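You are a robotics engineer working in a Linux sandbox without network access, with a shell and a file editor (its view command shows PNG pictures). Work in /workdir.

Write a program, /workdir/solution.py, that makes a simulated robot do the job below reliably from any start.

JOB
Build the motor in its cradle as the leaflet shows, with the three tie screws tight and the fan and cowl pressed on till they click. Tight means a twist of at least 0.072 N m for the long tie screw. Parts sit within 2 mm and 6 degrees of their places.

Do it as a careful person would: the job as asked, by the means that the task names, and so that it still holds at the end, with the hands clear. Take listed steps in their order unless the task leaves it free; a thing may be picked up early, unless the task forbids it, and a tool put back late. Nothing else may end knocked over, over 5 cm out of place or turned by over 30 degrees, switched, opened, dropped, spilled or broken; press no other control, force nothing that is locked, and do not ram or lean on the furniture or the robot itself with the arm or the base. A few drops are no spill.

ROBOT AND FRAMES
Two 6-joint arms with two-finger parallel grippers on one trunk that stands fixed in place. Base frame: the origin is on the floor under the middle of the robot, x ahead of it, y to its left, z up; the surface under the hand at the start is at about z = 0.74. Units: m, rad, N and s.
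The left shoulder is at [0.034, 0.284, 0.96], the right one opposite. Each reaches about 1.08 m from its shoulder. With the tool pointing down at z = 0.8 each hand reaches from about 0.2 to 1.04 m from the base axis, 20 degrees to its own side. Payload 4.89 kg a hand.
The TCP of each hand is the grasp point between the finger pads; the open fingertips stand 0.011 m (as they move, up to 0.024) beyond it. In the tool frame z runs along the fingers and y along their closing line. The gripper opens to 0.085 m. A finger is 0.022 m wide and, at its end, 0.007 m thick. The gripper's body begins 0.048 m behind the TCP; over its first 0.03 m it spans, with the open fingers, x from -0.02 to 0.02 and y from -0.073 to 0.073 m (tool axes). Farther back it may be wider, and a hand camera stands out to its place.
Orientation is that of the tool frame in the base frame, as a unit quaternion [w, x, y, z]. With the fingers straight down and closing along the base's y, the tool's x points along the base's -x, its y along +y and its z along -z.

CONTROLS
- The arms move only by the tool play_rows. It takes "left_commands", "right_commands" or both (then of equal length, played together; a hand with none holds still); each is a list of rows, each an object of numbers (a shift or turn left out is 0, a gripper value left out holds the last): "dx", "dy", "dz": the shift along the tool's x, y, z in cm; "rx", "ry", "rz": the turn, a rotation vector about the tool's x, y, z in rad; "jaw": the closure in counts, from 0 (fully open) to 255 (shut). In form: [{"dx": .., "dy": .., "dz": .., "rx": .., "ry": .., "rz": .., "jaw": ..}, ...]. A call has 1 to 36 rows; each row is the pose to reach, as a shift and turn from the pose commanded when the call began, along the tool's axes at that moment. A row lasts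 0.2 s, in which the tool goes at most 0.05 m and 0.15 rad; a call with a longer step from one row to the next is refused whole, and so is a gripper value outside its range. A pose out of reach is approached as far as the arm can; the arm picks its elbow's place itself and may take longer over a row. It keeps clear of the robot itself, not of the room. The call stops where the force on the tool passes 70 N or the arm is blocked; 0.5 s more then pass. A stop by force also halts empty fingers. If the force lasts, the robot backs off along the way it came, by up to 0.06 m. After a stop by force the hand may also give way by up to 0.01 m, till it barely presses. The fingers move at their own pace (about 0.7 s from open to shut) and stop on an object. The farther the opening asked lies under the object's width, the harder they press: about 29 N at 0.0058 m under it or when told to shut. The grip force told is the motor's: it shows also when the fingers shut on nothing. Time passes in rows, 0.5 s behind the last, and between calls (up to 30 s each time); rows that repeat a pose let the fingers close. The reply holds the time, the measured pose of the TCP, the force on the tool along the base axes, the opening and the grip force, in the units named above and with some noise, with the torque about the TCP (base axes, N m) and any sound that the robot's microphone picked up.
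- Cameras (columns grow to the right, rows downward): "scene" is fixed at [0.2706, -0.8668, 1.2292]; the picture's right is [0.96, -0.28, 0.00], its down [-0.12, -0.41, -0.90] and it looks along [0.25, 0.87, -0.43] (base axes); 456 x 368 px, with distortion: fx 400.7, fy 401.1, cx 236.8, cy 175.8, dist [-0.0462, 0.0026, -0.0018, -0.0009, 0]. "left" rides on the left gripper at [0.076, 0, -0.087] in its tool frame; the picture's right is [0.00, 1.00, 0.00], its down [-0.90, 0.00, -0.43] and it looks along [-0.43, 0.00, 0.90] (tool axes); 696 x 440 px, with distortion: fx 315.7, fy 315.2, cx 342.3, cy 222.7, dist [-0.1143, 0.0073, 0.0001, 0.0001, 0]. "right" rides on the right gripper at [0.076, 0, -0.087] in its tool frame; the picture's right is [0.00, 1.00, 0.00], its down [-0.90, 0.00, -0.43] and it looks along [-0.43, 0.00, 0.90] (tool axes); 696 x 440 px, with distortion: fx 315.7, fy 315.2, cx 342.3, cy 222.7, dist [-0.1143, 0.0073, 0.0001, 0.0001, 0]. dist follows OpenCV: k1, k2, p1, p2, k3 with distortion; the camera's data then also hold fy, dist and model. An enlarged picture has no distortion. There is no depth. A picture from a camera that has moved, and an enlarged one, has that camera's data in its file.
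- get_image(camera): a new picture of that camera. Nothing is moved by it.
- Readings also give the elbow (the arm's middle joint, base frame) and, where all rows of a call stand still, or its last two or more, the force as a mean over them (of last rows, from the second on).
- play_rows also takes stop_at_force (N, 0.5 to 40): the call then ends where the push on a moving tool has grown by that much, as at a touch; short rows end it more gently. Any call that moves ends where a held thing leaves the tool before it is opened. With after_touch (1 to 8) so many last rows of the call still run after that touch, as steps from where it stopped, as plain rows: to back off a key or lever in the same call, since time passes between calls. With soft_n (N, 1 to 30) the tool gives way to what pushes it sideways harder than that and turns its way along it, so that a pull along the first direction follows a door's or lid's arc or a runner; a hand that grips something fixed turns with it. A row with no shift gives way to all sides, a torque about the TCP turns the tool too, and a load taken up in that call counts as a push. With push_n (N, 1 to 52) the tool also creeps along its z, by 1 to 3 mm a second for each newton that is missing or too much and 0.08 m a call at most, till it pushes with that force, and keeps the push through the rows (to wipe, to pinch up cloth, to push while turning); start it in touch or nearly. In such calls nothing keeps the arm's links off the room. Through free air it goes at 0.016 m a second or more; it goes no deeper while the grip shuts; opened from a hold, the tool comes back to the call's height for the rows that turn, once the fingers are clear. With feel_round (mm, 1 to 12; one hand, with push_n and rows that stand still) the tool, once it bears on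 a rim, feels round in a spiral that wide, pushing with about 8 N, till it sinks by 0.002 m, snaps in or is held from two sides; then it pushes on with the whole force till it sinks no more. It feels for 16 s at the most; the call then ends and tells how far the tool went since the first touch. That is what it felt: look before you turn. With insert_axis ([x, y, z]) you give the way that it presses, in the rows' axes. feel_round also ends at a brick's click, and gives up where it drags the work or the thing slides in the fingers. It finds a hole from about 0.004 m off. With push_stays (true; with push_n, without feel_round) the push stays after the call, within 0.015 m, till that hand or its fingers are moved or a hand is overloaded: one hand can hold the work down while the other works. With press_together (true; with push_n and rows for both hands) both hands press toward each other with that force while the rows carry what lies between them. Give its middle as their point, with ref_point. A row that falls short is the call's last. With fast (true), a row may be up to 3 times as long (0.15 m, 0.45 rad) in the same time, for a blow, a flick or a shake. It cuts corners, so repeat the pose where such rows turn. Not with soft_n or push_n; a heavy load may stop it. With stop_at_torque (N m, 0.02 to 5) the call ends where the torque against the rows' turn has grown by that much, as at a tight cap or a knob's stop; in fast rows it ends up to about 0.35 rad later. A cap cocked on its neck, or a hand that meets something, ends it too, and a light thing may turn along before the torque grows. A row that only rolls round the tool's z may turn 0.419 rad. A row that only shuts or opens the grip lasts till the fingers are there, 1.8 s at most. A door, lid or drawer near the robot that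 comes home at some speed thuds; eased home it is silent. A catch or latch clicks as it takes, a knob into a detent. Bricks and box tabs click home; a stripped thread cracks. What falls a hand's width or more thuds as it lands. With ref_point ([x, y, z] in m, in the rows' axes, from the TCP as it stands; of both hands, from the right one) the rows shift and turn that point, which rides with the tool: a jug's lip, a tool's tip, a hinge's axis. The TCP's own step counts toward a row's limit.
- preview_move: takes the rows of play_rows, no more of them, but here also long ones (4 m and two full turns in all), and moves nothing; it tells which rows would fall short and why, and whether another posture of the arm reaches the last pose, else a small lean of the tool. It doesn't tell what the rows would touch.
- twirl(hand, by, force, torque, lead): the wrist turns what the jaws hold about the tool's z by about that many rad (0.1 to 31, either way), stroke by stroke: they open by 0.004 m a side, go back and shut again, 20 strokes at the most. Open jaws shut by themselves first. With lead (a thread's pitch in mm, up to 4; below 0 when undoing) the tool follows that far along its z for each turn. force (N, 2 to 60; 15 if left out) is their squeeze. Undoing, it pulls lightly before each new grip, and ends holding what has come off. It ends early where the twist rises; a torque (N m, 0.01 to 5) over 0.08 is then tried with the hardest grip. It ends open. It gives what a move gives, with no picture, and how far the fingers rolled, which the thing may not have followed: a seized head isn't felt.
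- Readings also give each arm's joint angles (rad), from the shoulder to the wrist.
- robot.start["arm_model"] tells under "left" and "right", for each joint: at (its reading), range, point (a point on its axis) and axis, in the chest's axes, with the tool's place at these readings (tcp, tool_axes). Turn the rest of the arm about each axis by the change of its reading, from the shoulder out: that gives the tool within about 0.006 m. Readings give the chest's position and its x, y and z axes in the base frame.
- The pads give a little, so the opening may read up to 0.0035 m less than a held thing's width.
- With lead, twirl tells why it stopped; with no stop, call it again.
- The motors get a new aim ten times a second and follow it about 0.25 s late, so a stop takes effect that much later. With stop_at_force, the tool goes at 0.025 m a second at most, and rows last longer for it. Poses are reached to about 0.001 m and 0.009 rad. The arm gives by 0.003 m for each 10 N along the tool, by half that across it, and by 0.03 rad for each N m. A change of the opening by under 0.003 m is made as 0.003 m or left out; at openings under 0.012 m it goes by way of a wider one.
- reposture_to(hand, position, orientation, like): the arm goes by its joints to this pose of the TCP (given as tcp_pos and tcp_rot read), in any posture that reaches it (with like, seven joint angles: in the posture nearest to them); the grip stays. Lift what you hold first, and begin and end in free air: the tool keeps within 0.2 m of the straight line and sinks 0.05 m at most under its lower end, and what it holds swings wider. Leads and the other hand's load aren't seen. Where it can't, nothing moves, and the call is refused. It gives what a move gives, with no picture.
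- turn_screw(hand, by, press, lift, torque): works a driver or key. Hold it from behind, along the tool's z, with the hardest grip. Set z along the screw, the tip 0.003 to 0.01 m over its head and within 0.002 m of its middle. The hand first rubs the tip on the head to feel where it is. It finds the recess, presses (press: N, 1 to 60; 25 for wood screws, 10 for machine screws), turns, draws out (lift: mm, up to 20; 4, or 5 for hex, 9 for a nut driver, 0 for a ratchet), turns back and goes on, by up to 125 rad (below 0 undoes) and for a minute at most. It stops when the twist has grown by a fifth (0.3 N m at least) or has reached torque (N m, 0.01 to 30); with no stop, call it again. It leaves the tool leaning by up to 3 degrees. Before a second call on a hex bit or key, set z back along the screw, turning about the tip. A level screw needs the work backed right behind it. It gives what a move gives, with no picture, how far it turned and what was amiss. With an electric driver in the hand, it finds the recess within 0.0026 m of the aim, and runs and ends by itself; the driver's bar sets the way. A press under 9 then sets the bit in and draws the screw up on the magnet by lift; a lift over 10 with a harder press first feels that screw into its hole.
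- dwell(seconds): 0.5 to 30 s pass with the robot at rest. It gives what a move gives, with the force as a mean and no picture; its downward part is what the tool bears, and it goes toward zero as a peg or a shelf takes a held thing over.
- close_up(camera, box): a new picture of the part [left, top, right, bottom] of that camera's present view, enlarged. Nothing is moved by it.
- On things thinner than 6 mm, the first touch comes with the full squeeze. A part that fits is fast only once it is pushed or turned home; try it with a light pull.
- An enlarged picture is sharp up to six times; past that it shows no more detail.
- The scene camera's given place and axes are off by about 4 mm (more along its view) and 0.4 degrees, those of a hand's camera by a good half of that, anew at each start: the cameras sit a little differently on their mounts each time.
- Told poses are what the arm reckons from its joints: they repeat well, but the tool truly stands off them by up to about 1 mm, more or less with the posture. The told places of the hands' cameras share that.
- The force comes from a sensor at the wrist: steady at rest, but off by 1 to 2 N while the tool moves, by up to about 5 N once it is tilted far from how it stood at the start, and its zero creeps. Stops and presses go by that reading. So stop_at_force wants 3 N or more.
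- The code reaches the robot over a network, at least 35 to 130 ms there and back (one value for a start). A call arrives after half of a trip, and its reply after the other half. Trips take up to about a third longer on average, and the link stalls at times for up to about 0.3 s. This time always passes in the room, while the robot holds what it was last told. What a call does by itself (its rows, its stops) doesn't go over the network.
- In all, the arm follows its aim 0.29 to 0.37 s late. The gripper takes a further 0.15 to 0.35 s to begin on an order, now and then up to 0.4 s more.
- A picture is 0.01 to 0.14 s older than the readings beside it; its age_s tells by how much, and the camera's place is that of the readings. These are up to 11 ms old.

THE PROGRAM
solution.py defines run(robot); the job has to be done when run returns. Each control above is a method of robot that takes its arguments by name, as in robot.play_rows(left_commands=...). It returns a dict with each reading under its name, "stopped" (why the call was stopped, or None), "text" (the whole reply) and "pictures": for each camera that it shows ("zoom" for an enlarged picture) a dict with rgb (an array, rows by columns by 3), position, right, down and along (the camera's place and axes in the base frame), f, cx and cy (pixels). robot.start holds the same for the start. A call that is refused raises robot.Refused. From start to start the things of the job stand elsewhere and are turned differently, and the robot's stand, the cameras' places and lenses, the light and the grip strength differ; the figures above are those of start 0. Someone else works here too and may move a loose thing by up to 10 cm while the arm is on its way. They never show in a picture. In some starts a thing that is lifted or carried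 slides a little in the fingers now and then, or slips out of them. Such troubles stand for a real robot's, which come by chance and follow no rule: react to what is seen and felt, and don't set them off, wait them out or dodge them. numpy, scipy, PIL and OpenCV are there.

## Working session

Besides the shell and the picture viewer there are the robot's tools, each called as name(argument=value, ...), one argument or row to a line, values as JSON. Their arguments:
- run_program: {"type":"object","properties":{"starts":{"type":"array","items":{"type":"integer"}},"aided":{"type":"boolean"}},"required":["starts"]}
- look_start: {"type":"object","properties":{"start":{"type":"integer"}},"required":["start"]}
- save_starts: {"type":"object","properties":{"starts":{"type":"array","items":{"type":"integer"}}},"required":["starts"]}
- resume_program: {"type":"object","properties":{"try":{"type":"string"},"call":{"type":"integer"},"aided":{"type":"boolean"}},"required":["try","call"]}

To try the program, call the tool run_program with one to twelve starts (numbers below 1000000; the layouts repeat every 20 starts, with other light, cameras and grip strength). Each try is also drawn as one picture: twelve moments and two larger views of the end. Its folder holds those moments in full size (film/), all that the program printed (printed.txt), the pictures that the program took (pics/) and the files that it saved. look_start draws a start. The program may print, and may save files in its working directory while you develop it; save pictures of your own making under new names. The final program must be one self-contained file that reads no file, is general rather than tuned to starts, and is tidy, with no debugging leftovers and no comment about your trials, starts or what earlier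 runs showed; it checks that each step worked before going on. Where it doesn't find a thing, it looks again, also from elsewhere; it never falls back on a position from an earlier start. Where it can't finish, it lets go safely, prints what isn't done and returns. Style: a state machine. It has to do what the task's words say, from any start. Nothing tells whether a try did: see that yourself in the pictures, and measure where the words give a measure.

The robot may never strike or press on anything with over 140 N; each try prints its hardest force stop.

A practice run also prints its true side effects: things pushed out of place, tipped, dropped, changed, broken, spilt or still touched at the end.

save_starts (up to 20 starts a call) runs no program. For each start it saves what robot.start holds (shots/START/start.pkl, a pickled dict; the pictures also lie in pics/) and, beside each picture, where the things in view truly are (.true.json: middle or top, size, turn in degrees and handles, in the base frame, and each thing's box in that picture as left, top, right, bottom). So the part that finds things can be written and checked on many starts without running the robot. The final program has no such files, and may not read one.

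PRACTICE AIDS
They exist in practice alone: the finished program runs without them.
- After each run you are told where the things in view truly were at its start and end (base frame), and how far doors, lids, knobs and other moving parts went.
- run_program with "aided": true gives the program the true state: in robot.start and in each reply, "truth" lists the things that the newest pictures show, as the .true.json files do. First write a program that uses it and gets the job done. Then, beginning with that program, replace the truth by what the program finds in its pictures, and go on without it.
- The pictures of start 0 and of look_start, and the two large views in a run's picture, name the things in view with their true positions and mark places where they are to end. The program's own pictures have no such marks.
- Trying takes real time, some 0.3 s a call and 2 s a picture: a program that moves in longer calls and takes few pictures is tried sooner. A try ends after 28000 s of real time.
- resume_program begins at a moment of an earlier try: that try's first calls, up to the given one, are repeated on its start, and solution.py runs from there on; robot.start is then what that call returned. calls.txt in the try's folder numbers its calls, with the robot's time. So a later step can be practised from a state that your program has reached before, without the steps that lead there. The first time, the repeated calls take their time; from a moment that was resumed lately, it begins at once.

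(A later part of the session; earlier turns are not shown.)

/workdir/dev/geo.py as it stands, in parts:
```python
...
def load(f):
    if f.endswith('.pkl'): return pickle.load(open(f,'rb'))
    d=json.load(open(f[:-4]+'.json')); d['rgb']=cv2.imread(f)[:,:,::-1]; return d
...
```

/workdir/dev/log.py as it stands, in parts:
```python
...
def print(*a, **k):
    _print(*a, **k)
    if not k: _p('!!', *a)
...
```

```bash
cd /workdir; cat src/e_bench.py; cat dev/log.py dev/inject.py dev/cfg.py dev/build.sh
```

```text
# --------------------------------------------------------------------- bench

COUNTS = {CRADLE: 1, FLANGE: 1, BEARING: 2, STATOR: 1, ROTOR: 1, SHIELD: 1, SCREW: 3, DRIVER: 1, SEAL: 1, FAN: 1,
          COWL: 1}


class Thing:
    """A shape at a pose.  One that is astray neither stands on the table nor waits in its stand."""

    def __init__(self, shape, pose, worth=0.0, astray=False):
        self.shape, self.pose, self.worth, self.astray = shape, pose, worth, astray

    def stand(self):
        return [] if self.astray else standing(self.shape, self.pose)

    def overlaps(self, other):
        return norm((self.pose.p - other.pose.p)[:2]) < 0.8 * (self.shape.radius + other.shape.radius)


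def underside(opening):
    """Points on the lowest faces of the gripper, its camera and the wrist, in the tool frame."""
    half, tip = opening / 2 / MM, fingertip_reach(opening) / MM
    faces = [(-11, 11, half, half + 7, tip), (-11, 11, half, half + 14, tip - 6), (-20, 20, half, half + 30, -12),
             (-20, 20, 0, 73, -28), (-55, 100, 0, 20, -80), (-38, 38, 0, 38, -95), (-110, 110, 0, 110, -185)]
    points = [(x, side * y, z) for x0, x1, y0, y1, z in faces for side in (-1, 1)
              for x in np.linspace(x0, x1, 9) for y in np.linspace(y0, y1, 5)]
    return np.array(points) * MM


class Bench:
    """What is known to be on the table: waiting things, their stands, and the motor as far as it is built."""

    def __init__(self):
        self.loose, self.built, self.stands = [], [], []

    def having(self, shape):
        return [thing for thing in self.loose if thing.shape is shape]

    def missing(self):
        known = [thing.shape for thing in self.loose + self.built]
        return [shape for shape, count in COUNTS.items() if known.count(shape) < count]

    def topmost(self, shape):
        return [thing for thing in self.stands + self.built if thing.shape is shape][-1]

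    def solids(self, but=None):
        things = [thing for thing in self.loose + self.built + self.stands if thing is not but]
        return [(thing.shape, thing.pose) for thing in things] + sum((thing.stand() for thing in self.loose), [])

    def forget(self, thing):
        self.loose = [other for other in self.loose if other is not thing]
        self.built = [other for other in self.built if other is not thing]

    def take(self, thing):
        """Notes that a thing has left its place, and that its stand stays."""
        self.forget(thing)
        for stand in (Thing(*solid) for solid in thing.stand()):
            if not any(stand.overlaps(other) for other in self.stands):
                self.stands.append(stand)

    def learn(self, view, table, shapes):
        """Takes in the things of these shapes that a view shows; the best fit explains a place."""
        seen = []
        for shape in shapes:
            for fit in sightings(view, shape, table, COUNTS[shape] + 3):
                cover, apart = apartness(view, shape, fit.pose)
                worth = fit.score * cover * (0.85 * cover if shape is SCREW else apart)
                if fit.score > 0.42 and worth > 0.3:
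                    seen.append(Thing(shape, fit.pose, worth))
        kept = []
        for thing in sorted(self.loose + seen, key=lambda thing: -thing.worth):
            alike = sum(other.shape is thing.shape for other in kept + self.built)
            if alike < COUNTS[thing.shape] and not any(thing.overlaps(other) for other in kept + self.built):
                kept.append(thing)
        self.loose = kept

    def riddles(self, view, table):
        """How much each pixel shows something on the table that no known thing explains; from 1 on it counts."""
        uv = view.pixels()
        ground, strange = view.on_level(uv, table)[..., :2], view.strangeness(uv) / 1.4
        _, labels = cv2.connectedComponents(np.uint8(strange > 1))
        beyond = np.unique(labels[~np.all((ground > WORK_AREA[0]) & (ground < WORK_AREA[1]), -1)])
        return strange * ~np.isin(labels, beyond) * ~view.covered(self.solids() + view.blockers, 6)

    def floor(self, points, table):
        """How high the table or the known things are under the points."""
        posts = self.posts()
        beside = gaps(points.reshape(-1, 3), posts)[0]
        return np.where(beside < 0, posts[:, -1], table).max(1).reshape(points.shape[:-1])

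    def landing(self, view, pixel, table):
        """Where the ray through a pixel first meets a known thing or the table."""
        points = np.array([view.on_level(pixel, level) for level in table + np.arange(160, -1, -2) * MM])
        return points[np.argmax(points[:, 2] < self.floor(points, table) + 1 * MM)]

    def posts(self, but=None):
        """All solids as upright prisms with round corners: x, y, yaw, two half widths, rounding and top."""
        rows = []
        for shape, pose in self.solids(but):
            for x, y, _, outer, _, top in shape.tubes:
                rows.append([*pose.at([x, y, 0])[:2], 0, 0, 0, outer, pose.p[2] + top])
            for low, high, axes in shape.boxes:
                box = pose * Pose(axes @ (low + high) / 2, axes)
                rows.append([*box.p[:2], box.yaw, *(high - low)[:2] / 2, 0, pose.p[2] + high[2]])
        return np.array(rows).reshape(-1, 7)


def gaps(points, posts):
    """How far each point is beside and above each post."""
    x, y, yaw, length, width, rounding, top = posts.T
    offset = (points[:, :1] - x + 1j * (points[:, 1:2] - y)) * np.exp(-1j * yaw)
    along, across = np.abs(offset.real) - length, np.abs(offset.imag) - width
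    beside = np.hypot(np.maximum(along, 0), np.maximum(across, 0)) + np.minimum(np.maximum(along, across), 0)
    return beside - rounding, points[:, 2:] - top


def clearance(points, posts):
    return float(np.maximum(*gaps(points, posts)).min(initial=1.0))


# ===== development logging (not part of the final file)
import pickle as _pk, os as _os, time as _time, traceback as _tb, re as _re
np.set_printoptions(precision=2, suppress=True, linewidth=200)
_S = {'n': 0, 'b': None, 'calls': 0, 't': 0, 'truth': None}
_LOG = open('log.txt', 'w')
def _p(*a):
    print(*a, file=_LOG); _LOG.flush()
_print = print
def print(*a, **k):
    _print(*a, **k)
    if not k: _p('!!', *a)
def _f(p):
    return '(%.1f %.1f %.1f)' % tuple((np.asarray(p) - [0, 0, 0.74]) * 1000)
def _tv(pose):
    return '(%.1f %.1f)' % (pose.R[0, 2] / DEG, pose.R[1, 2] / DEG)
_KNOWN = {}
def _truth(things):
    things = things['things'] if isinstance(things, dict) else things
    for t in things:
        name = t['name'].split()[-1]; c = np.array(t['centre']); old = _KNOWN.setdefault(name, [])
        if any(norm(c - o[0]) < 0.0016 and abs(t.get('tilt', 0) - o[1]) < 2 and abs(wrap(t['yaw'] - o[2], 360)) < 3 for o in old): continue
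        many = {'bearing': 2, 'screw': 3}.get(name, 1)
        if len(old) >= many and _S['calls'] > 2: _p('     truth', name, '(%.0f %.0f %.0f)' % tuple((c - [0, 0, .74]) * 1000), 'yaw', t['yaw'], 'tilt', t.get('tilt'))
        old.append((c, t.get('tilt', 0), t['yaw']))
        if many == 1: del old[:-1]
class _Robot:
    def __init__(s, r): s.r = r; s.start = r.start; s.Refused = r.Refused
    def __getattr__(s, name):
        def call(**k):
            _S['calls'] += 1
            try: rep = getattr(s.r, name)(**k)
            except s.r.Refused as e:
                _p('  #%d %s REFUSED %s' % (_S['calls'], name, e)); raise
            _S['t'] = rep.get('time_s', _S['t'])
            if rep.get('truth'): _truth(rep['truth']); _S['truth'] = rep['truth']
            if name in ('close_up', 'get_image', 'preview_move'):
                if name == 'preview_move': _p('  preview', rep['text'][:200])
                return rep
            side = k.get('hand') or ('left' if 'left_commands' in k else 'right' if 'right_commands' in k else _S['b'].arm.side)
            rows = k.get(side + '_commands', [])
            opt = {a: b for a, b in k.items() if 'commands' not in a and a != 'hand'}
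            w, x, y, z = rep[side + '_tcp_rot']; P = Pose(rep[side + '_tcp_pos'], Rotation.from_quat([x, y, z, w]).as_matrix())
            extra = [l for l in rep['text'].split('\n') if not _re.match(r'(time_s|left_|right_|chest|truth|left joints|right joints)', l) and l.strip()]
            _p('  #%d t%.0f %s %s n%d %s -> %s h%.1f lean%s F%s M%s w%.1f g%.0f %s' % (_S['calls'], _S['t'], side[0], name, len(rows), opt or '', _f(P.p), heading(P) / DEG, _tv(P),
               rep[side + '_wrist_force'], rep[side + '_moment'], rep[side + '_gripper_width'] * 1000, rep[side + '_finger_force'], ' | '.join(extra)[:600]))
            return rep
        return call
def _draw(view, shape, fit, guess, blockers, tag):
    im = np.clip(view.image, 0, 255).astype(np.uint8)[:, :, ::-1].copy()
    for u, v in Outline(view, shape, fit.pose, blockers, spacing=7).uv: cv2.circle(im, (int(round(u)), int(round(v))), 1, (0, 0, 255), -1)
    _S['n'] += 1; name = 'm%03d_%s_%s.jpg' % (_S['n'], tag, shape.name.split()[-1])
    cv2.putText(im, '%.2f' % fit.score, (3, 32), 0, 0.6, (255, 0, 0), 2); cv2.imwrite(name, im); return name
_match = match
def match(view, shape, guess, spread, blockers=(), *a, **k):
    fit = _match(view, shape, guess, spread, blockers, *a, **k)
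    import sys
    who = sys._getframe(1).f_code.co_name
    if who == 'check_hold': _S['holds'] = _S.get('holds', 0) + 1
    if who not in ('sightings', 'calibrated', 'hunt', 'confirmed', 'examine'):
        name = _draw(view, shape, fit, guess, blockers, _S.get('state', ''))
        _pk.dump(dict(call=view.call, camera=(view.camera.p, view.camera.R), shape=shape.name, guess=(guess.p, guess.R), fit=(fit.pose.p, fit.pose.R), spread=spread, tint=view.tint,
                      tool=view.tool, opening=view.opening, blockers=[(s.name, p.p, p.R) for s, p in [*blockers, *view.blockers[1:]]], who=who, pic=view.pic), open(name[:-4] + '.pkl', 'wb'))
        _p('   fit %s %s score %.2f at %s yaw %.1f tilt %s moved %s dyaw %.1f' % (name[:4], shape.name, fit.score, _f(fit.pose.p), fit.pose.yaw / DEG, _tv(fit.pose), (fit.pose.p - guess.p) * 1000, wrap(fit.pose.yaw - guess.yaw) / DEG), who)
    return fit
_picture = Arm.picture
def _pic(self, box):
    v = _picture(self, box); v.call = _S['calls']; v.tool = (self.pose.p, self.pose.R); v.opening = self.opening; return v
Arm.picture = _pic
_vinit = View.__init__
def _vi(self, picture, *a):
    _vinit(self, picture, *a); self.pic = dict(picture); self.pic['rgb'] = cv2.imencode('.jpg', np.ascontiguousarray(picture['rgb']), [1, 97])[1]
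View.__init__ = _vi
def _wrap(name):
    f = getattr(Builder, name)
    def g(self, *a, **k):
        _S['state'] = name
        _p('== %s %s  (call %d, t %.0f)' % (name, self.todo[0].shape.name if self.todo else '', _S['calls'], _S['t']))
        if name in ('choose', 'aim_driver', 'search', 'present', 'carry'): _save(self, name)
        if STOP(self, name): return None
        r = f(self, *a, **k)
        if name == 'survey': _p('   ', [(t.shape.name, _f(t.pose.p), round(t.worth, 2)) for t in self.bench.loose])
        if name == 'calibrate': _p('   ', [(s, a.mount.p * 1000, turn_vector(a.mount.R) * 1000, a.table) for s, a in self.arms.items()])
        if self.hold: _p('    hold', self.hold.p * 1000, _tv(self.hold))
        return r
    g.__name__ = name; setattr(Builder, name, g)
_NAMES = {id(v): k for k, v in globals().items() if isinstance(v, Shape)}
View.__getstate__ = lambda s: dict(pic=s.pic, camera=s.camera, tint=s.tint, opening=s.opening, tool=s.tool)
def _vset(s, d):
    pic = dict(d['pic']); pic['rgb'] = cv2.imdecode(pic['rgb'], 1); s.__init__(pic, None, d['tint']); s.camera = d['camera']; s.opening = d['opening']; s.tool = d['tool']; s.blockers = [(fingers(s.opening), Pose(*s.tool))]
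View.__setstate__ = _vset
class _P(_pk.Pickler):
    def persistent_id(s, o):
        if isinstance(o, Shape) and id(o) in _NAMES: return ('shape', _NAMES[id(o)])
        if isinstance(o, Step): return ('step', STEPS.index(o))
        if isinstance(o, _Robot): return ('robot', 0)
        if isinstance(o, Grasp): return ('grasp', [g for s in STEPS for g in (s.top, *s.sides)].index(o))
        if isinstance(o, type) and o.__name__ in globals() and globals()[o.__name__] is o and o is not Rotation: return ('class', o.__name__)
class _U(_pk.Unpickler):
    def persistent_load(s, i): return {'shape': globals().get, 'class': globals().get, 'step': STEPS.__getitem__, 'grasp': [g for s in STEPS for g in (s.top, *s.sides)].__getitem__, 'robot': lambda _: _S['robot']}[i[0]](i[1])
def _save(b, name):
    _P(open('s%03d_%s.pkl' % (_S['calls'], name), 'wb')).dump({k: v for k, v in b.__dict__.items() if not callable(v) or k == 'robot'})
for _n in ('survey calibrate choose sight locate grip carry insert press check finish tighten aim_driver set_down give_up search present offer take_back').split():
    if hasattr(Builder, _n): _wrap(_n)
def _true(shape, near):
    th = _S['truth'] or []; th = th['things'] if isinstance(th, dict) else th
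    c = [t for t in th if t['name'].split()[-1] == shape.name.split()[-1]]
    if not c: return 'no truth'
    t = min(c, key=lambda t: norm(near - t['centre'])); return 'truth off %s t%d y%d' % (((near - t['centre']) / MM).round().astype(int), t['tilt'], t['yaw'])
_examine = Builder.examine
def _ex(self, view, change):
    _S['n'] += 1; im = np.clip(view.image, 0, 255).astype(np.uint8)[:, :, ::-1].copy()
    for k, p in enumerate(patches(change, 3)): im[p] = im[p] * 0.5 + np.array([(0, 0, 127), (0, 127, 0), (127, 0, 0)][k])
    cv2.imwrite('m%03d_change.jpg' % _S['n'], im); _p('   change m%03d' % _S['n'], [int(p.sum()) for p in patches(change, 3)])
    _S['views'] = []; shape = self.thing.shape
    for fit in _examine(self, view, change):
        ims = []; _S['n'] += 1
        for v in _S['views'][-2:]:
            im = np.clip(v.image, 0, 255).astype(np.uint8)[:, :, ::-1].copy()
            for u, w in Outline(v, shape, fit.pose, self.bench.solids(), spacing=7).uv: cv2.circle(im, (int(round(u)), int(round(w))), 1, (0, 0, 255), -1)
            cv2.putText(im, '%.2f' % fit.score, (3, 32), 0, 0.8, (255, 0, 0), 2); ims.append(cv2.resize(im, (696, 440)))
        cv2.imwrite('m%03d_examine_%s.jpg' % (_S['n'], shape.name.split()[-1]), np.hstack(ims))
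        _P(open('m%03d_examine.pkl' % _S['n'], 'wb')).dump(dict(view=view, views=_S['views'], change=np.float16(change), fit=fit, shape=shape, solids=self.bench.solids(), truth=_S['truth'], before=self.before[2]))
        _p('   exam m%03d %.2f at %s tilt %.0f %s' % (_S['n'], fit.score, _f(fit.pose.at(shape.middle)), fit.pose.tilt / DEG, _true(shape, fit.pose.at(shape.middle))))
        yield fit
Builder.examine = _ex
_look = Arm.look
def _lk(self, *a, **k):
    v = _look(self, *a, **k); _S.setdefault('views', []).append(v); del _S['views'][:-12]; return v
Arm.look = _lk
_grip = Builder.grip
def _gr(self):
    t = self.thing
    if t.astray: _p('   astray %s %s y%.0f l%.0f at %s tilt %.0f %s' % (self.arm.side, 'top' if self.grasp is self.step.top else self.step.sides.index(self.grasp), self.approach[0] / DEG, self.approach[1] / DEG, _f(t.pose.at(t.shape.middle)), t.pose.tilt / DEG, _true(t.shape, t.pose.at(t.shape.middle))))
    return _grip(self)
_gr.__name__ = 'grip'; Builder.grip = _gr
def run(robot):
    robot = _S['robot'] = _Robot(robot)
    global START
    START = ([n for n, k in globals().get('KEYS', {}).items() if norm(np.r_[robot.start['left_tcp_pos'], robot.start['right_tcp_pos']] - k) < 0.002] + [-1])[0]
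    if robot.start.get('truth'): _truth(robot.start['truth'])
    try:
        if RESUME:
            b = Builder.__new__(Builder); b.__dict__ = _U(open(RESUME, 'rb')).load(); _S['b'] = b
            name = _os.path.basename(RESUME)[:-4]; _S['calls'] = int(name[1:].split('_')[0])
            first = getattr(b, name.split('_', 1)[1])
            if 'HOOK' in globals(): first = HOOK(b) or first
            b.survey = first
        else:
            b = _S['b'] = Builder(robot)
            if 'SETUP' in globals(): SETUP(b)
        b.run()
    except Exception:
        _p(_tb.format_exc()); print(_tb.format_exc()[-600:])
    print('calls', _S['calls'], 't', _S['t'], 'todo', [s.shape.name for s in b.todo])
RESUME = None
def STOP(b, name): return _S['t'] > LIMIT.get(START, LIMIT[None]) and not b.hold and not b.giver or (name == 'tighten' and START in NO_TIGHTEN)
def SETUP(b):
    """practice only: opens the fingers at a planned share of a carry or an insertion"""
    _p('START', START)
    plan = dict(PLAN.get(START, {}))
    if START in PLAN and 9 not in plan: b.todo = [s for s in b.todo if s.shape is not DRIVER]
    play0 = Arm.play
    def play(arm, poses, jaw=None, **k):
        i = STEPS.index(b.step) if b.todo else -1
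        if i in plan and b.hold and len(poses) > 3 and (_S['state'] in ('carry', 'aim_driver') if plan[i][0] == 'c' else _S['state'] == 'insert' and 'stop_at_force' in k):
            share = plan.pop(i)[1]; n = max(1, int(round(share * (len(poses) - 1))) + 1); _p('!! INJECT', b.step.shape.name, share)
            if 'stop_at_force' in k:
                play0(arm, poses[:n], jaw, **k); play0(arm, [arm.aim], jaw_count(min(b.grasp.width + 0.012, 0.085)))
            else:
                rows = arm.commands(poses[:n][:36])
                for r in rows[arm.side + '_commands'][-2:]: r['jaw'] = round(jaw_count(min(b.grasp.width + 0.016, 0.085)))
                arm.take(b.robot.play_rows(**rows)); arm.aim = arm.pose
            arm.rest(1.0); arm.stopped = 'the held thing left the tool'
            return False
        return play0(arm, poses, jaw, **k)
    Arm.play = play
PLAN = {1001: {3: ('c', .5), 6: ('c', .6), 10: ('c', .6)},
        1002: {2: ('c', .85), 4: ('c', .95), 7: ('c', .8)},
        1003: {0: ('c', .7), 3: ('c', .95), 10: ('c', .95)},
        1004: {1: ('c', .98), 5: ('c', .5), 7: ('c', .97)},
        1005: {2: ('c', .4), 3: ('i', .1), 11: ('c', .9)},
        1006: {6: ('c', .3), 8: ('c', .85), 12: ('c', .9)},
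        1007: {9: ('c', .5)},
        4: {0: ('i', .2), 2: ('i', .2), 4: ('i', .1), 5: ('i', .2), 6: ('i', .1), 11: ('i', .1)},
        5: {1: ('c', .8), 3: ('c', .75), 11: ('c', .5), 12: ('c', .5)},
        0: {}, 2: {}, 14: {}}
LIMIT = {None: 1000}
NO_TIGHTEN = [1007]
#!/bin/bash
# usage: build.sh [extra files]  -> solution.py
cd /workdir; cat src/[a-z]_*.py "$@" > solution.py
```

```bash
cd /workdir; ls; ls tries 2>/dev/null | tail -50; cat dev/sl.py
```

```text
dev
log.txt
pics
runs
shots
solution.py
src
start0
v
#!/usr/bin/env python3
"""short log: sl.py RUN [from] [to] : states, fits, truth, stops, messages"""
import sys,re,glob
run=glob.glob('/workdir/runs/'+sys.argv[1])[0]; a=sys.argv[2] if len(sys.argv)>2 else '=='; b=sys.argv[3] if len(sys.argv)>3 else None
on=False; out=[]; truth=[]
for l in open(run+'/log.txt'):
    l=l.rstrip()
    if not on and re.search(a,l): on=True
    elif on and b and re.search(b,l): break
    if not on or 'preview' in l or l.startswith('    hold') or l.startswith('    [('): continue
    if l.startswith('=='): m=re.match(r'== (\w+) (.*?) *\(call (\d+)',l); out.append('\n' * (m[1] in('choose','aim_driver'))+'[%s%s %s]'%(m[1],' '+m[2] if m[1]=='choose' else '',m[3])); continue
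    m=re.match(r'\s+fit (m\d+) (.*) score (\S+) at (\(.*?\)) yaw (\S+) tilt (\(.*?\)) moved \[(.*?)\] dyaw (\S+)',l)
    if m:
        d=[float(x) for x in m[7].split()]; out.append('%s %s %s%s'%(m[1],m[2].split()[-1],m[3][1:],' d(%.1f %.1f %.1f)'%tuple(d) if max(map(abs,d))>1.2 else '')); continue
    if l.strip().startswith('truth'): truth.append(l.strip()[6:].replace('.0','').replace('yaw ','y').replace('tilt ','t')); continue
    m=re.match(r'\s+#(\d+) t\d+ (\w) (\w+) n\d+ (.*?) -> (\(.*?\)) h(\S+) lean(\(.*?\)) F(\[.*?\]) M.*? w(\S+) g(\d+) ?(.*)',l)
    if m:
        t=m[11]; t=re.sub(r'stopped in row (\d+) .*?: the force on the tool changed.*',r'STOP',t); t=re.sub(r'stopped in row \d+ .*?: (.{0,30}).*',r'\1',t)
        if t or m[3]=='turn_screw': out.append('#%s %s w%s %s%s'%(m[1],m[5],m[9],t,' T:'+truth[-1] if truth else ''))
        truth=[]; continue
    out.append(l.strip())
print(' '.join(out).replace(' \n','\n'))
```

```bash
cd /workdir; ls runs; ls runs/031*/ | head -5; grep -n "seal" runs/031*/log.txt | head; 
```

```text
002_start0
003_start0
004_start0
005_start0
006_start0
007_start0
008_start0
009_start0
010_start1
010_start2
010_start4
010_start7
011_start1
012_start1
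013_start1
014_start0
015_start0
016_start0
017_start0
018_start0
019_start0
020_start0
021_start0
022_start4
023_start0
024_start0
025_start0
026_start0
027_start0
028_start0
029_start0
030_start0
031_start0
032_start0
032_start1
032_start10
032_start2
032_start3
032_start7
033_start0
035_start0
035_start10
035_start1001
035_start1002
035_start1003
035_start1004
035_start1005
035_start1006
036_start0
036_start1001
036_start1002
036_start1003
036_start1004
036_start1005
036_start1006
036_start1007
036_start14
036_start2
036_start4
036_start5
calls.txt
film
film.png
log.txt
m001_locate_seal.jpg
3:== choose seal  (call 230, t 413)
5:== locate seal  (call 231, t 413)
7:   fit m001 seal score 0.82 at (423.9 -266.3 0.9) yaw 0.0 tilt (0.1 -0.0) moved [-0.26  3.41  0.  ] dyaw 0.0 measure
9:   fit m002 seal score 0.63 at (424.0 -266.3 0.8) yaw -0.0 tilt (0.1 -0.0) moved [ 0.09  0.05 -0.07] dyaw -0.0 measure
10:== grip seal  (call 235, t 418)
16:== carry seal  (call 239, t 425)
17:   fit m003 seal score 0.49 at (424.4 -266.4 11.0) yaw -0.1 tilt (-0.1 -0.0) moved [ 0.4   0.46 -0.12] dyaw -0.0 check_hold
21:   fit m005 seal score 0.47 at (457.2 24.2 155.5) yaw -0.1 tilt (-0.3 0.0) moved [ 0.34  0.09 -0.05] dyaw -0.0 check_hold
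23:== insert seal  (call 244, t 431)
38:== press seal  (call 264, t 451)
```

```bash
cd /workdir; sed -n 10,50p runs/031_start0/log.txt | cut -c1-230; echo; grep -n -A28 "== grip seal" runs/036_start2/log.txt | cut -c1-230 | head -40;  echo; grep -n -A24 "== grip seal" runs/035_start10/log.txt | cut -c1-230
```

```text
== grip seal  (call 235, t 418)
  #236 t420 r play_rows n2  -> (423.7 -266.1 47.5) h0.1 lean(0.0 -0.1) F[-0.4, -0.5, 0.0] M[0.06, -0.06, 0.0] w34.0 g0 
  #237 t422 r play_rows n6 {'stop_at_force': 6} -> (423.9 -266.0 26.5) h0.1 lean(0.0 -0.1) F[-0.2, -0.4, 0.0] M[0.05, -0.03, 0.0] w34.0 g0 
  #238 t424 r play_rows n1  -> (424.0 -266.0 26.6) h0.2 lean(0.0 -0.1) F[-0.2, -0.5, 0.1] M[0.05, -0.04, -0.01] w18.9 g7 
  #239 t425 r play_rows n3  -> (424.1 -266.8 36.9) h0.1 lean(0.0 -0.1) F[-0.5, -0.2, -0.4] M[0.03, -0.06, 0.0] w18.9 g7 
    hold [ 0.05  0.   25.82] (-0.1 -0.1)
== carry seal  (call 239, t 425)
   fit m003 seal score 0.49 at (424.4 -266.4 11.0) yaw -0.1 tilt (-0.1 -0.0) moved [ 0.4   0.46 -0.12] dyaw -0.0 check_hold
  #241 t429 r play_rows n16  -> (506.6 24.2 198.0) h0.2 lean(0.0 0.0) F[-0.9, 0.0, -0.4] M[-0.01, -0.14, 0.01] w18.9 g7 
   fit m004 rotor score 0.75 at (456.0 24.7 16.4) yaw 0.2 tilt (0.0 -0.0) moved [-0.05 -0.53  0.02] dyaw 0.0 measure
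  #243 t431 r play_rows n5  -> (456.5 23.7 181.5) h0.1 lean(0.0 -0.1) F[-0.5, -0.5, 0.0] M[0.08, -0.08, 0.0] w18.9 g7 
   fit m005 seal score 0.47 at (457.2 24.2 155.5) yaw -0.1 tilt (-0.3 0.0) moved [ 0.34  0.09 -0.05] dyaw -0.0 check_hold
    hold [-0.68  0.55 25.99] (0.3 -0.1)
== insert seal  (call 244, t 431)
  #245 t433 r play_rows n2  -> (455.7 23.9 176.5) h-0.2 lean(-0.5 0.1) F[-0.5, -0.1, 0.1] M[0.03, -0.08, 0.01] w18.9 g7 
  #246 t434 r play_rows n3  -> (455.7 23.8 174.3) h-0.2 lean(-0.5 0.1) F[-0.4, -0.2, 0.2] M[0.05, -0.07, 0.0] w18.9 g7 
  #247 t435 r play_rows n3  -> (455.7 24.0 173.3) h-0.2 lean(-0.5 0.1) F[-0.7, -0.2, 0.4] M[0.05, -0.1, 0.0] w18.9 g7 
  #249 t437 r play_rows n3  -> (455.8 24.0 172.1) h-0.2 lean(-0.5 0.1) F[-0.5, -0.2, 0.4] M[0.02, -0.06, 0.0] w18.9 g6 
  #250 t438 r play_rows n3  -> (455.7 23.9 170.1) h-0.2 lean(-0.5 0.1) F[-0.3, -0.2, 0.1] M[0.04, -0.04, 0.0] w18.9 g7 
  #252 t439 r play_rows n3  -> (455.8 24.0 169.4) h-0.2 lean(-0.5 0.1) F[-0.3, -0.1, 0.6] M[0.08, -0.05, 0.0] w18.9 g7 
  #253 t441 r play_rows n3  -> (456.0 24.1 168.5) h-0.2 lean(-0.5 0.1) F[0.1, 0.1, 2.8] M[0.01, -0.03, 0.0] w18.9 g7 
  #255 t442 r play_rows n3  -> (456.4 24.5 168.4) h-0.3 lean(-0.3 0.1) F[-0.4, -0.1, 7.1] M[-0.02, -0.04, 0.01] w18.9 g7 
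  #256 t443 r play_rows n3  -> (456.4 23.9 167.9) h-0.3 lean(-0.3 0.1) F[-0.4, 0.3, 7.7] M[0.02, -0.05, 0.0] w18.9 g6 
  #258 t445 r play_rows n3  -> (456.5 24.0 166.2) h-0.2 lean(-0.3 0.2) F[-0.6, 0.2, 6.6] M[0.04, -0.06, 0.0] w18.9 g7 
  #259 t447 r play_rows n3  -> (455.8 23.6 160.7) h-0.2 lean(-0.5 0.1) F[-0.5, -0.2, -0.2] M[0.07, -0.1, 0.01] w20.1 g12 
  #261 t448 r play_rows n3  -> (455.8 23.5 160.1) h-0.2 lean(-0.5 0.1) F[-0.1, -0.1, 0.0] M[0.04, -0.05, 0.0] w20.1 g13 
  #262 t450 r play_rows n3  -> (456.1 23.6 157.9) h-0.2 lean(-0.5 0.1) F[-0.3, 0.0, 0.0] M[0.04, -0.08, -0.01] w20.1 g13 
  #264 t451 r play_rows n1  -> (456.1 23.6 157.9) h-0.2 lean(-0.5 0.1) F[-0.1, -0.4, 0.2] M[0.05, -0.03, 0.01] w34.3 g0 
== press seal  (call 264, t 451)
!! calls 264 t 450.9 todo ['seal']

468:== grip seal  (call 318, t 616)
469-  #319 t618 r play_rows n2  -> (292.2 -172.4 48.0) h-0.0 lean(-0.2 0.1) F[0.3, 0.3, 0.2] M[-0.04, 0.03, 0.0] w34.6 g0 
470-  #320 t620 r play_rows n6 {'stop_at_force': 6} -> (292.2 -172.2 27.1) h-0.0 lean(-0.2 0.1) F[0.3, 0.3, 0.1] M[-0.03, 0.04, 0.0] w34.6 g0 
471-     truth seal (292 -172 7) yaw -55.0 tilt 4
472-  #321 t622 r play_rows n1  -> (292.2 -172.2 27.1) h-0.0 lean(-0.2 0.1) F[0.1, 0.5, 0.5] M[-0.06, 0.02, 0.0] w18.7 g9 
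473-     truth seal (292 -172 19) yaw -55.0 tilt 4
474-  #322 t623 r play_rows n3  -> (292.1 -172.2 38.4) h-0.0 lean(-0.2 0.1) F[0.1, 0.7, 0.3] M[-0.1, -0.01, 0.0] w18.7 g10 
475-    hold [-0.25 -0.83 26.56] (0.1 -0.0)
476-== carry seal  (call 322, t 623)
477-     truth seal (454 25 173) yaw -56.0 tilt 1
478-  #323 t628 r play_rows n18  -> (453.7 24.4 192.9) h-0.0 lean(-0.2 0.1) F[-0.8, -0.2, 0.2] M[0.01, -0.11, -0.01] w18.4 g9 
479-   fit m056 seal score 0.42 at (455.5 23.9 166.8) yaw -0.1 tilt (0.1 -0.1) moved [1.62 0.27 0.5 ] dyaw -0.0 <genexpr>
480-   fit m057 seal score 0.42 at (455.5 23.9 166.8) yaw -0.1 tilt (0.1 -0.1) moved [1.62 0.27 0.5 ] dyaw -0.0 <genexpr>
481-    hold [-1.88 -0.56 26.05] (0.1 -0.0)
482-== insert seal  (call 324, t 628)
483-     truth seal (453 24 165) yaw -56.0 tilt 1
484-  #325 t629 r play_rows n2  -> (452.8 24.5 185.1) h-0.0 lean(-0.1 0.2) F[0.8, 0.0, 0.3] M[0.01, 0.11, 0.0] w18.4 g9 
485-     truth seal (453 25 149) yaw -56.0 tilt 4
486-  #326 t633 r play_rows n30 {'stop_at_force': 4} -> (452.4 24.7 169.2) h-0.0 lean(-0.2 0.1) F[0.2, -0.1, 0.6] M[0.01, 0.03, 0.0] w18.4 g9 stopped in row 14 (right hand): the force on the tool changed by as much as was asked; t
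487-  #327 t635 r dwell n0 {'seconds': 0.5} -> (452.5 24.7 169.3) h-0.0 lean(-0.2 0.1) F[0.4, 0.0, 0.7] M[-0.01, 0.06, 0.0] w18.4 g9 
488-     truth seal (450 25 144) yaw -66.0 tilt 58
489-  #328 t636 r play_rows n1  -> (452.5 24.8 169.3) h-0.0 lean(0.0 -0.3) F[0.0, 0.2, 0.4] M[-0.04, 0.0, 0.01] w33.8 g0 
490-== press seal  (call 328, t 636)
491-     truth seal (449 25 143) yaw -69.0 tilt 63
492-  #329 t637 r play_rows n2  -> (454.4 24.2 182.8) h-0.0 lean(0.0 -0.3) F[0.3, 0.4, -0.2] M[-0.06, 0.04, 0.0] w33.8 g0 
493-  #330 t639 r play_rows n1  -> (454.4 24.2 182.8) h-0.0 lean(0.0 -0.3) F[0.4, 0.6, -0.2] M[-0.09, 0.06, 0.0] w13.0 g0 
494-  #331 t640 r play_rows n2  -> (454.4 24.2 182.8) h-0.0 lean(0.0 -0.3) F[0.3, 0.7, -0.2] M[-0.11, 0.03, 0.0] w13.0 g0 
495-     truth seal (450 25 142) yaw -74.0 tilt 72
496-  #332 t644 r play_rows n34 {'stop_at_force': 12} -> (454.0 25.2 173.0) h0.0 lean(-0.1 -0.3) F[-1.0, 0.4, 1.9] M[-0.09, 0.03, 0.02] w13.7 g2 stopped in row 17 (right hand): the force on the tool changed by as much as was asked
--
528:== grip seal  (call 362, t 708)
529-  #363 t709 r play_rows n2  -> (445.9 22.4 171.9) h4.2 lean(-0.2 0.2) F[0.5, -0.3, 0.5] M[0.04, 0.06, 0.01] w33.5 g0 
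530-  #364 t711 r play_rows n7 {'stop_at_force': 6} -> (445.4 22.2 146.9) h4.1 lean(-0.1 0.3) F[-0.2, -0.5, 3.3] M[0.04, 0.04, 0.01] w33.5 g0 
531-     truth seal (446 23 136) yaw -86.0 tilt 90
532-  #365 t714 r play_rows n1  -> (445.7 22.7 148.3) h4.2 lean(-0.2 -0.0) F[-1.3, 1.1, 6.0] M[0.02, -0.07, 0.01] w18.0 g8 
533-     truth seal (445 22 146) yaw -86.0 tilt 90
534-  #366 t715 r play_rows n3  -> (445.6 22.4 158.0) h4.2 lean(-0.5 -0.1) F[-0.4, 0.3, -0.5] M[-0.03, -0.05, 0.0] w18.0 g8 
535-  preview left hand would fall short: row 1 (row 1: the arm would meet the other arm; short by 0.085 m and 0.0 rad; no clear posture reaches the last pose from here; it does with the tool turned by [-0.524, 0.0
536-    hold [-4.43 -0.7  14.88] (57.3 0.0)
537-== set_down seal  (call 367, t 715)

598:== grip seal  (call 374, t 1135)
599-  #375 t1136 r play_rows n2  -> (310.9 -238.9 46.9) h0.2 lean(-0.1 -0.0) F[-0.8, 0.7, 0.0] M[-0.12, -0.13, 0.0] w33.9 g0 
600-  #376 t1138 r play_rows n6 {'stop_at_force': 6} -> (311.2 -239.0 26.5) h0.2 lean(-0.1 -0.0) F[-0.7, 0.7, -0.2] M[-0.11, -0.11, 0.01] w33.9 g0 
601-  #377 t1139 r play_rows n1  -> (311.2 -239.0 26.5) h-0.3 lean(-0.1 0.0) F[-0.6, 0.6, -0.2] M[-0.09, -0.09, 0.0] w19.2 g4 
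602-     truth seal (310 -238 17) yaw -78.0 tilt 0
603-  #378 t1141 r play_rows n3  -> (311.5 -238.9 38.0) h-0.3 lean(-0.1 0.0) F[-0.4, 0.5, -0.9] M[-0.1, -0.07, -0.02] w19.2 g4 
604-    hold [ 0.32  0.08 26.45] (0.0 0.0)
605-== carry seal  (call 378, t 1141)
606-     truth seal (456 25 172) yaw -78.0 tilt 0
607-  #379 t1144 r play_rows n14  -> (457.1 25.0 193.0) h-0.3 lean(-0.1 -0.1) F[-0.6, -0.1, -0.7] M[0.01, -0.1, 0.0] w19.2 g5 
608-   fit m071 seal score 0.51 at (457.2 25.2 166.4) yaw 0.0 tilt (0.2 0.1) moved [ 0.5   0.17 -0.15] dyaw -0.0 <genexpr>
609-   fit m072 seal score 0.55 at (458.2 25.2 165.1) yaw 0.0 tilt (-0.4 0.1) moved [ 1.52  0.16 -1.45] dyaw -0.0 <genexpr>
610-    hold [-0.18  0.25 26.6 ] (-0.1 -0.0)
611-== insert seal  (call 380, t 1144)
612-     truth seal (455 25 164) yaw -77.0 tilt 1
613-  #381 t1146 r play_rows n2  -> (456.6 24.8 184.9) h0.1 lean(0.3 0.0) F[-0.6, 0.4, -0.2] M[-0.06, -0.09, -0.01] w19.2 g4 
614-  #382 t1147 r play_rows n2  -> (455.8 24.6 184.8) h0.1 lean(0.3 0.0) F[-0.1, 0.6, -0.1] M[-0.1, -0.04, 0.0] w19.2 g4 
615-     truth seal (454 25 148) yaw -79.0 tilt 7
616-  #383 t1150 r play_rows n30 {'stop_at_force': 4} -> (455.6 24.6 168.3) h0.1 lean(0.2 0.0) F[0.0, 0.5, 0.0] M[-0.09, -0.01, 0.01] w18.9 g4 stopped in row 15 (right hand): the force on the tool changed by as much as was asked; 
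617-  #384 t1151 r dwell n0 {'seconds': 0.5} -> (455.7 24.6 168.5) h0.1 lean(0.3 0.0) F[-0.1, 0.3, -0.2] M[-0.05, -0.03, 0.01] w18.9 g4 
618-     truth seal (454 25 146) yaw -80.0 tilt 18
619-  #385 t1153 r play_rows n1  -> (455.7 24.6 168.5) h0.1 lean(0.3 0.0) F[0.1, 0.4, -0.2] M[-0.06, -0.01, 0.0] w33.6 g0 
620-== press seal  (call 385, t 1153)
621-  #386 t1154 r play_rows n2  -> (455.9 24.8 180.8) h0.1 lean(0.3 0.0) F[-0.6, 0.1, -0.8] M[-0.03, -0.11, -0.02] w33.6 g0 
622-  #387 t1155 r play_rows n1  -> (455.9 24.8 180.7) h0.1 lean(0.3 0.0) F[-0.4, 0.1, -1.0] M[-0.03, -0.08, -0.02] w12.8 g0 
```

```bash
cd /workdir; python3 - <<'E'
import json,glob,numpy as np,collections
R=collections.defaultdict(list)
for s in range(20):
    seen={}
    for f in glob.glob(f'shots/{s}/pics/*.true.json'):
        d=json.load(open(f)); d=d['things'] if isinstance(d,dict) else d
        for t in d: seen[(t['name'],round(t['centre'][0],2),round(t['centre'][1],2))]=t
    for t in seen.values(): R[t['name']].append((s,t))
for n,l in R.items():
    c=np.array([t['centre'] for s,t in l]); print(n,len(l),c.min(0),c.max(0),l[0][1].get('size'))
for s,t in R.get('leaflet',[])[:20]: print(s,t['centre'],t['yaw'],t.get('tilt'))
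E
```

```text
round motor flange 20 [0.306 0.097 0.752] [0.448 0.219 0.752] [0.092, 0.092, 0.024]
small sealed bearing 40 [0.273 0.242 0.744] [0.481 0.429 0.744] [0.026, 0.026, 0.008]
finned motor stator 20 [0.482 0.064 0.773] [0.623 0.207 0.773] [0.058, 0.058, 0.066]
motor rotor 20 [0.495 0.315 0.81 ] [0.495 0.315 0.81 ] [0.031, 0.031, 0.13]
motor end shield 20 [ 0.31  -0.161  0.759] [ 0.452 -0.016  0.759] [0.079, 0.077, 0.037]
rubber shaft seal 20 [ 0.283 -0.287  0.744] [ 0.427 -0.108  0.744] [0.02, 0.02, 0.009]
long tie screw 60 [ 0.525 -0.203  0.776] [ 0.525 -0.127  0.776] [0.009, 0.009, 0.067]
cooling fan 20 [ 0.342 -0.289  0.746] [ 0.456 -0.118  0.746] [0.046, 0.046, 0.013]
fan cowl 20 [ 0.284 -0.385  0.76 ] [ 0.456 -0.302  0.76 ] [0.058, 0.058, 0.04]
cross screwdriver 20 [ 0.518 -0.295  0.845] [ 0.518 -0.295  0.845] [0.204, 0.034, 0.031]
masking tape 19 [ 0.805 -0.335  0.752] [ 0.805 -0.335  0.752] [0.112, 0.112, 0.025]
marker pen 10 [ 0.805 -0.505  0.749] [ 0.805 -0.505  0.749] [0.135, 0.02, 0.018]
leaflet 20 [ 0.735 -0.046  0.873] [0.814 0.149 0.873] [0.42, 0.193, 0.265]
ear defenders 10 [0.805 0.475 0.781] [0.805 0.475 0.781] [0.126, 0.191, 0.082]
0 [0.784, 0.003, 0.873] -85.0 0
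1 [0.754, 0.113, 0.873] -72.0 0
2 [0.773, 0.046, 0.873] -94.0 0
3 [0.767, 0.086, 0.873] -97.0 0
4 [0.759, 0.033, 0.873] -94.0 0
5 [0.772, 0.149, 0.873] -91.0 0
6 [0.737, 0.075, 0.873] -91.0 0
7 [0.776, -0.046, 0.873] -91.0 0
8 [0.797, -0.005, 0.873] -89.0 0
9 [0.814, -0.006, 0.873] -92.0 0
10 [0.763, 0.139, 0.873] -95.0 0
11 [0.76, 0.049, 0.873] -107.0 0
12 [0.784, 0.0, 0.873] -87.0 0
13 [0.762, -0.019, 0.873] -97.0 0
14 [0.755, -0.026, 0.873] -93.0 0
15 [0.793, 0.071, 0.873] -83.0 0
16 [0.735, 0.115, 0.873] -98.0 0
17 [0.771, 0.078, 0.873] -87.0 0
18 [0.744, 0.034, 0.873] -71.0 0
19 [0.798, 0.026, 0.873] -95.0 0
```

```bash
cd /workdir; grep -l "left the tool" runs/*/log.txt | while read f; do echo $f $(grep -c "left the tool" $f) inj $(grep -c INJECT $f); done; cat dev/mock.py | head -120
```

```text
runs/030_start0/log.txt 1 inj 0
runs/032_start0/log.txt 1 inj 0
runs/032_start2/log.txt 2 inj 0
runs/035_start0/log.txt 1 inj 0
runs/035_start1001/log.txt 1 inj 0
runs/035_start1004/log.txt 1 inj 0
runs/036_start1002/log.txt 2 inj 3
runs/036_start5/log.txt 1 inj 2
"""kinematic mock: tests the planner (no vision) on random fallen poses"""
import sys,pickle,json,glob,traceback,collections
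sys.path.insert(0,'/workdir/dev')
for _f in sorted(glob.glob('/workdir/src/[a-z]_*.py')): exec(compile(open(_f).read(),_f,'exec'))
import ik as _ik
np.set_printoptions(precision=2,suppress=True,linewidth=200)
NAMES={'flange':FLANGE,'bearing':BEARING,'stator':STATOR,'rotor':ROTOR,'shield':SHIELD,'seal':SEAL,'screw':SCREW,'fan':FAN,'cowl':COWL,'screwdriver':DRIVER}
class Done(Exception): pass
class Mock:
    class Refused(Exception): pass
    def __init__(s,n):
        s.start=pickle.load(open('/workdir/shots/%d/start.pkl'%n,'rb')); s.w={'left':.085,'right':.085}; s.g={'left':0,'right':0}; s.log=[]; s.worst=(1,''); s.rows=0
        s.ik={k:_ik.IK(s.start,k) for k in s.w}; s.q={k:s.ik[k].q0.copy() for k in s.w}; s.lim=(9,'')
    def reply(s,stopped=None):
        r={'stopped':stopped,'text':'heard: a click'}
        for k,p in s.p.items():
            x,y,z,w=Rotation.from_matrix(p.R).as_quat(); r.update({k+'_tcp_pos':p.p,k+'_tcp_rot':[w,x,y,z],k+'_gripper_width':s.w[k],k+'_finger_force':s.g[k]})
        return r
    def poses(s,k):
        side='left' if 'left_commands' in k else 'right'
        return side,[(s.p[side]*Pose(np.array([r['dx'],r['dy'],r['dz']])/100,turn([r['rx'],r['ry'],r['rz']])),r.get('jaw')) for r in k[side+'_commands']]
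    def preview_move(s,**k):
        side,P=s.poses(k)
        bad=any(norm(p.p[:2])<0.26 or norm(p.p-[0.034,0.284*(1 if side=='left' else -1),0.96])>0.85 for p,_ in P)
        return {'text':'would fall short' if bad else 'ok'}
    def dwell(s,**k): return s.reply()
    def play_rows(s,**k):
        side,P=s.poses(k); b=s.b; arm=b.arms[side]; stop=None
        if not 1<=len(P)<=36: raise s.Refused('rows')
        for p,j in P:
            d=s.p[side].inverse()*p
            if norm(d.p)>0.05 or norm(turn_vector(d.R))>0.15: raise s.Refused('long row %s %.3f %.3f'%(s.state,norm(d.p),norm(turn_vector(d.R))))
            if 'stop_at_force' in k and s.state!='grip':
                if b.hold:
                    h=p*b.hold; floor=b.place().p[2] if s.state=='insert' else .74+(b.thing.shape.sunk if b.grasp is b.step.top else 0)
                    if b.thing.shape.hull(h)[:,2].min()<floor-.0005: stop='force'; break
                elif s.state=='press' and p.p[2]-fingertip_reach(s.w[side])<b.place().p[2]+b.thing.shape.height: stop='force'; break
            s.p[side]=p; s.rows+=1
            q,e=s.ik[side].solve(s.q[side],p); s.q[side]=q; rg=s.ik[side].rng; m=np.minimum(q-rg[:,0],rg[:,1]-q)[rg[:,1]-rg[:,0]>.1].min() if e<1e-3 else -9
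            if m<s.lim[0]: s.lim=(round(m,2),s.state)
            if j is not None:
                w=float(np.interp(j,[0,60,100,140,170,200,225,255],[85.2,65.3,52.4,38.4,28.4,18.4,10.4,0]))*MM
                s.w[side],s.g[side]=(b.grasp.width,20) if s.state=='grip' and w<b.grasp.width else (w,0)
            if s.state not in('insert','press','check','dismiss'):
                posts=b.bench.posts(b.thing); pts=p.at(underside(s.w[side]))
                c=min(clearance(pts,posts),pts[:,2].min()-.74)
                if c<s.worst[0] and s.state!='grip': s.worst=(c,s.state)
                if b.hold and arm is b.arm and s.state not in ('grip',) and 'stop_at_force' not in k and norm(p.p[:2]-s.from_[:2])>.004:
                    c=clearance(b.thing.shape.hull(p*b.hold),posts)
                    if c<s.worst[0]: s.worst=(c,s.state+'-part')
                if b.giver:
                    o=s.p['left' if side=='right' else 'right']; A=o.at(underside(s.w['left' if side=='right' else 'right'])[::2]); c=np.linalg.norm(pts[::2,None]-A,axis=-1).min()
                    s.hands=min(getattr(s,'hands',1),c)
        return s.reply(stop)
class V:
    blockers=[]
def case(n,k,pose,verbose=False):
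    m=Mock(n); b=m.b=Builder(m); m.p={s:a.pose for s,a in b.arms.items()}; m.state='init'; m.from_=np.zeros(3)
    t=json.load(open('/workdir/shots/%d/pics/000_scene.true.json'%n)); t=t['things'] if isinstance(t,dict) else t
    for x in t:
        sh=NAMES.get(x['name'].split()[-1])
        if sh: b.bench.loose.append(Thing(sh,Pose([*(x['handles'][0] if sh is DRIVER else x['centre'])[:2],.74+sh.sunk],yawed(wrap((x['yaw']+90)*DEG,sh.period) if sh.period else 0))))
    assert [s.name for s in b.bench.missing()]==['cradle'],b.bench.missing()
    cr=Thing(CRADLE,Pose([.455,.025,.74])); b.bench.built.append(cr); b.bench.stands.append(Thing(PLATE,cr.pose))
    for i in range(k+(pose is not None)):
        b.thing=b.bench.having(b.step.shape)[0]; b.bench.take(b.thing)
        if i<k:
            if b.step.shape is DRIVER: b.bench.loose.append(b.thing); b.slack_screws=[]
            else: b.thing.pose=b.place(); b.bench.built.append(b.thing)
            b.todo.pop(0)
    for a in b.arms.values(): a.aim=a.pose=m.p[a.side]=a.mirrored(PARK); a.look=lambda *a:V(); a.overview=lambda:V(); m.q[a.side]=m.ik[a.side].path([a.aim])[0]
    b.measure=lambda *a,**k:True; b.check_hold=lambda:True; b.look=lambda *a:V()
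    globals().update(match=lambda v,s,g,*a,**k:Fit(g,.5),confirmed=lambda a,b,s,g,bl:Fit(g,.5),print=lambda *a:m.log.append('!'+str(a[0])[:70]))
    def search():
        p=b.held() if b.hold else b.thing.pose; b.hold=None; b.bench.forget(b.thing); b.arm.move(b.arm.aim.raised(.06)); b.dismiss_giver(); return b.adopt(p)
    def tighten(): b.slack_screws=[]; return b.aim_driver
    b.search,b.tighten=search,tighten
    if pose is not None:
        pose=pose(b)
        if pose is None: return None
    state=b.choose if pose is None else b.adopt(pose); n0=len(b.todo); end='ok'
    try:
        while state and (len(b.todo)==n0):
            m.state=state.__name__; m.from_=b.arm.aim.p.copy()
            if m.state in('grip',): m.log.append('grip:%s%s y%d l%d'%(b.arm.side[0],'T' if b.grasp is b.step.top else b.step.sides.index(b.grasp),heading(b.grip_pose()[0])/DEG,b.approach[1]/DEG))
            elif m.state in('set_down','present','search','take_back'): m.log.append(m.state)
            state=state()
    except (Trouble,Mock.Refused) as e:
        end='TROUBLE '+str(e)
        m.state='give_up'; b.give_up(e)
    except Exception: end=traceback.format_exc()
    return dict(end=end,log=[l for l in m.log if not l.startswith('!Stopped')],worst=m.worst,lim=m.lim,rows=m.rows,hands=getattr(m,'hands',None),pose=pose)
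def fallen(seed):
    def f(b):
        r=np.random.default_rng(seed); sh=b.step.shape
        for _ in range(300):
            tilt=90 if sh.slender or (b.step.sides and r.random()<(0.6 if sh is STATOR else 0.15)) else 0
            R=yawed(r.uniform(-3.14,3.14))@turn([0,tilt*DEG,0]); a=r.uniform(0,6.28); d=r.uniform(.05,.2)
            c=np.array([.455+d*np.cos(a),.025+d*np.sin(a),0]); c[2]=.74+sh.resting(R)
            p=Pose(c-R@sh.middle,R); pts=np.vstack([p.at([[x*rr,y*rr,z] for x,y in Shape.spots((1,0,8))]) for _,_,_,rr,z0,z1 in sh.tubes[:5] for z in np.linspace(z0,z1,4)])
            if clearance(pts,b.bench.posts())>0 and pts[:,0].min()>.27: return p
    return f
if __name__=='__main__':
    import builtins; P=builtins.print
    from multiprocessing import Pool
    def job(a):
        n,k,seed=a
        try: return a,case(n,k,None if seed is None else fallen(seed))
        except AssertionError as e: return a,None
    if sys.argv[1]=='nominal': J=[(n,k,None) for n in range(20) for k in range(len(STEPS))]
    else: J=[(s%20,int(k),s*20+int(k)) for k in sys.argv[2:] for s in range(int(sys.argv[1]))]
    for a,r in Pool(2).imap(job,J):
        if r and (sys.argv[1]!='nominal' or r['end']!='ok' or len(r['log'])>1 or r['worst'][0]<.004 or r['lim'][0]<.1):
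            P(a,STEPS[a[1]].shape.name[-6:],'' if r['pose'] is None else '(%d %d) t%d'%(*r['pose'].at(STEPS[a[1]].shape.middle)[:2]*1000,r['pose'].tilt/DEG),r['end'],' '.join(r['log'])[:200],'| c%.1f %s'%(r['worst'][0]*1000,r['worst'][1]),'j%s %s'%r['lim'],r['rows'],'' if r['hands'] is None else 'hands %.1f'%(r['hands']*1000))
```

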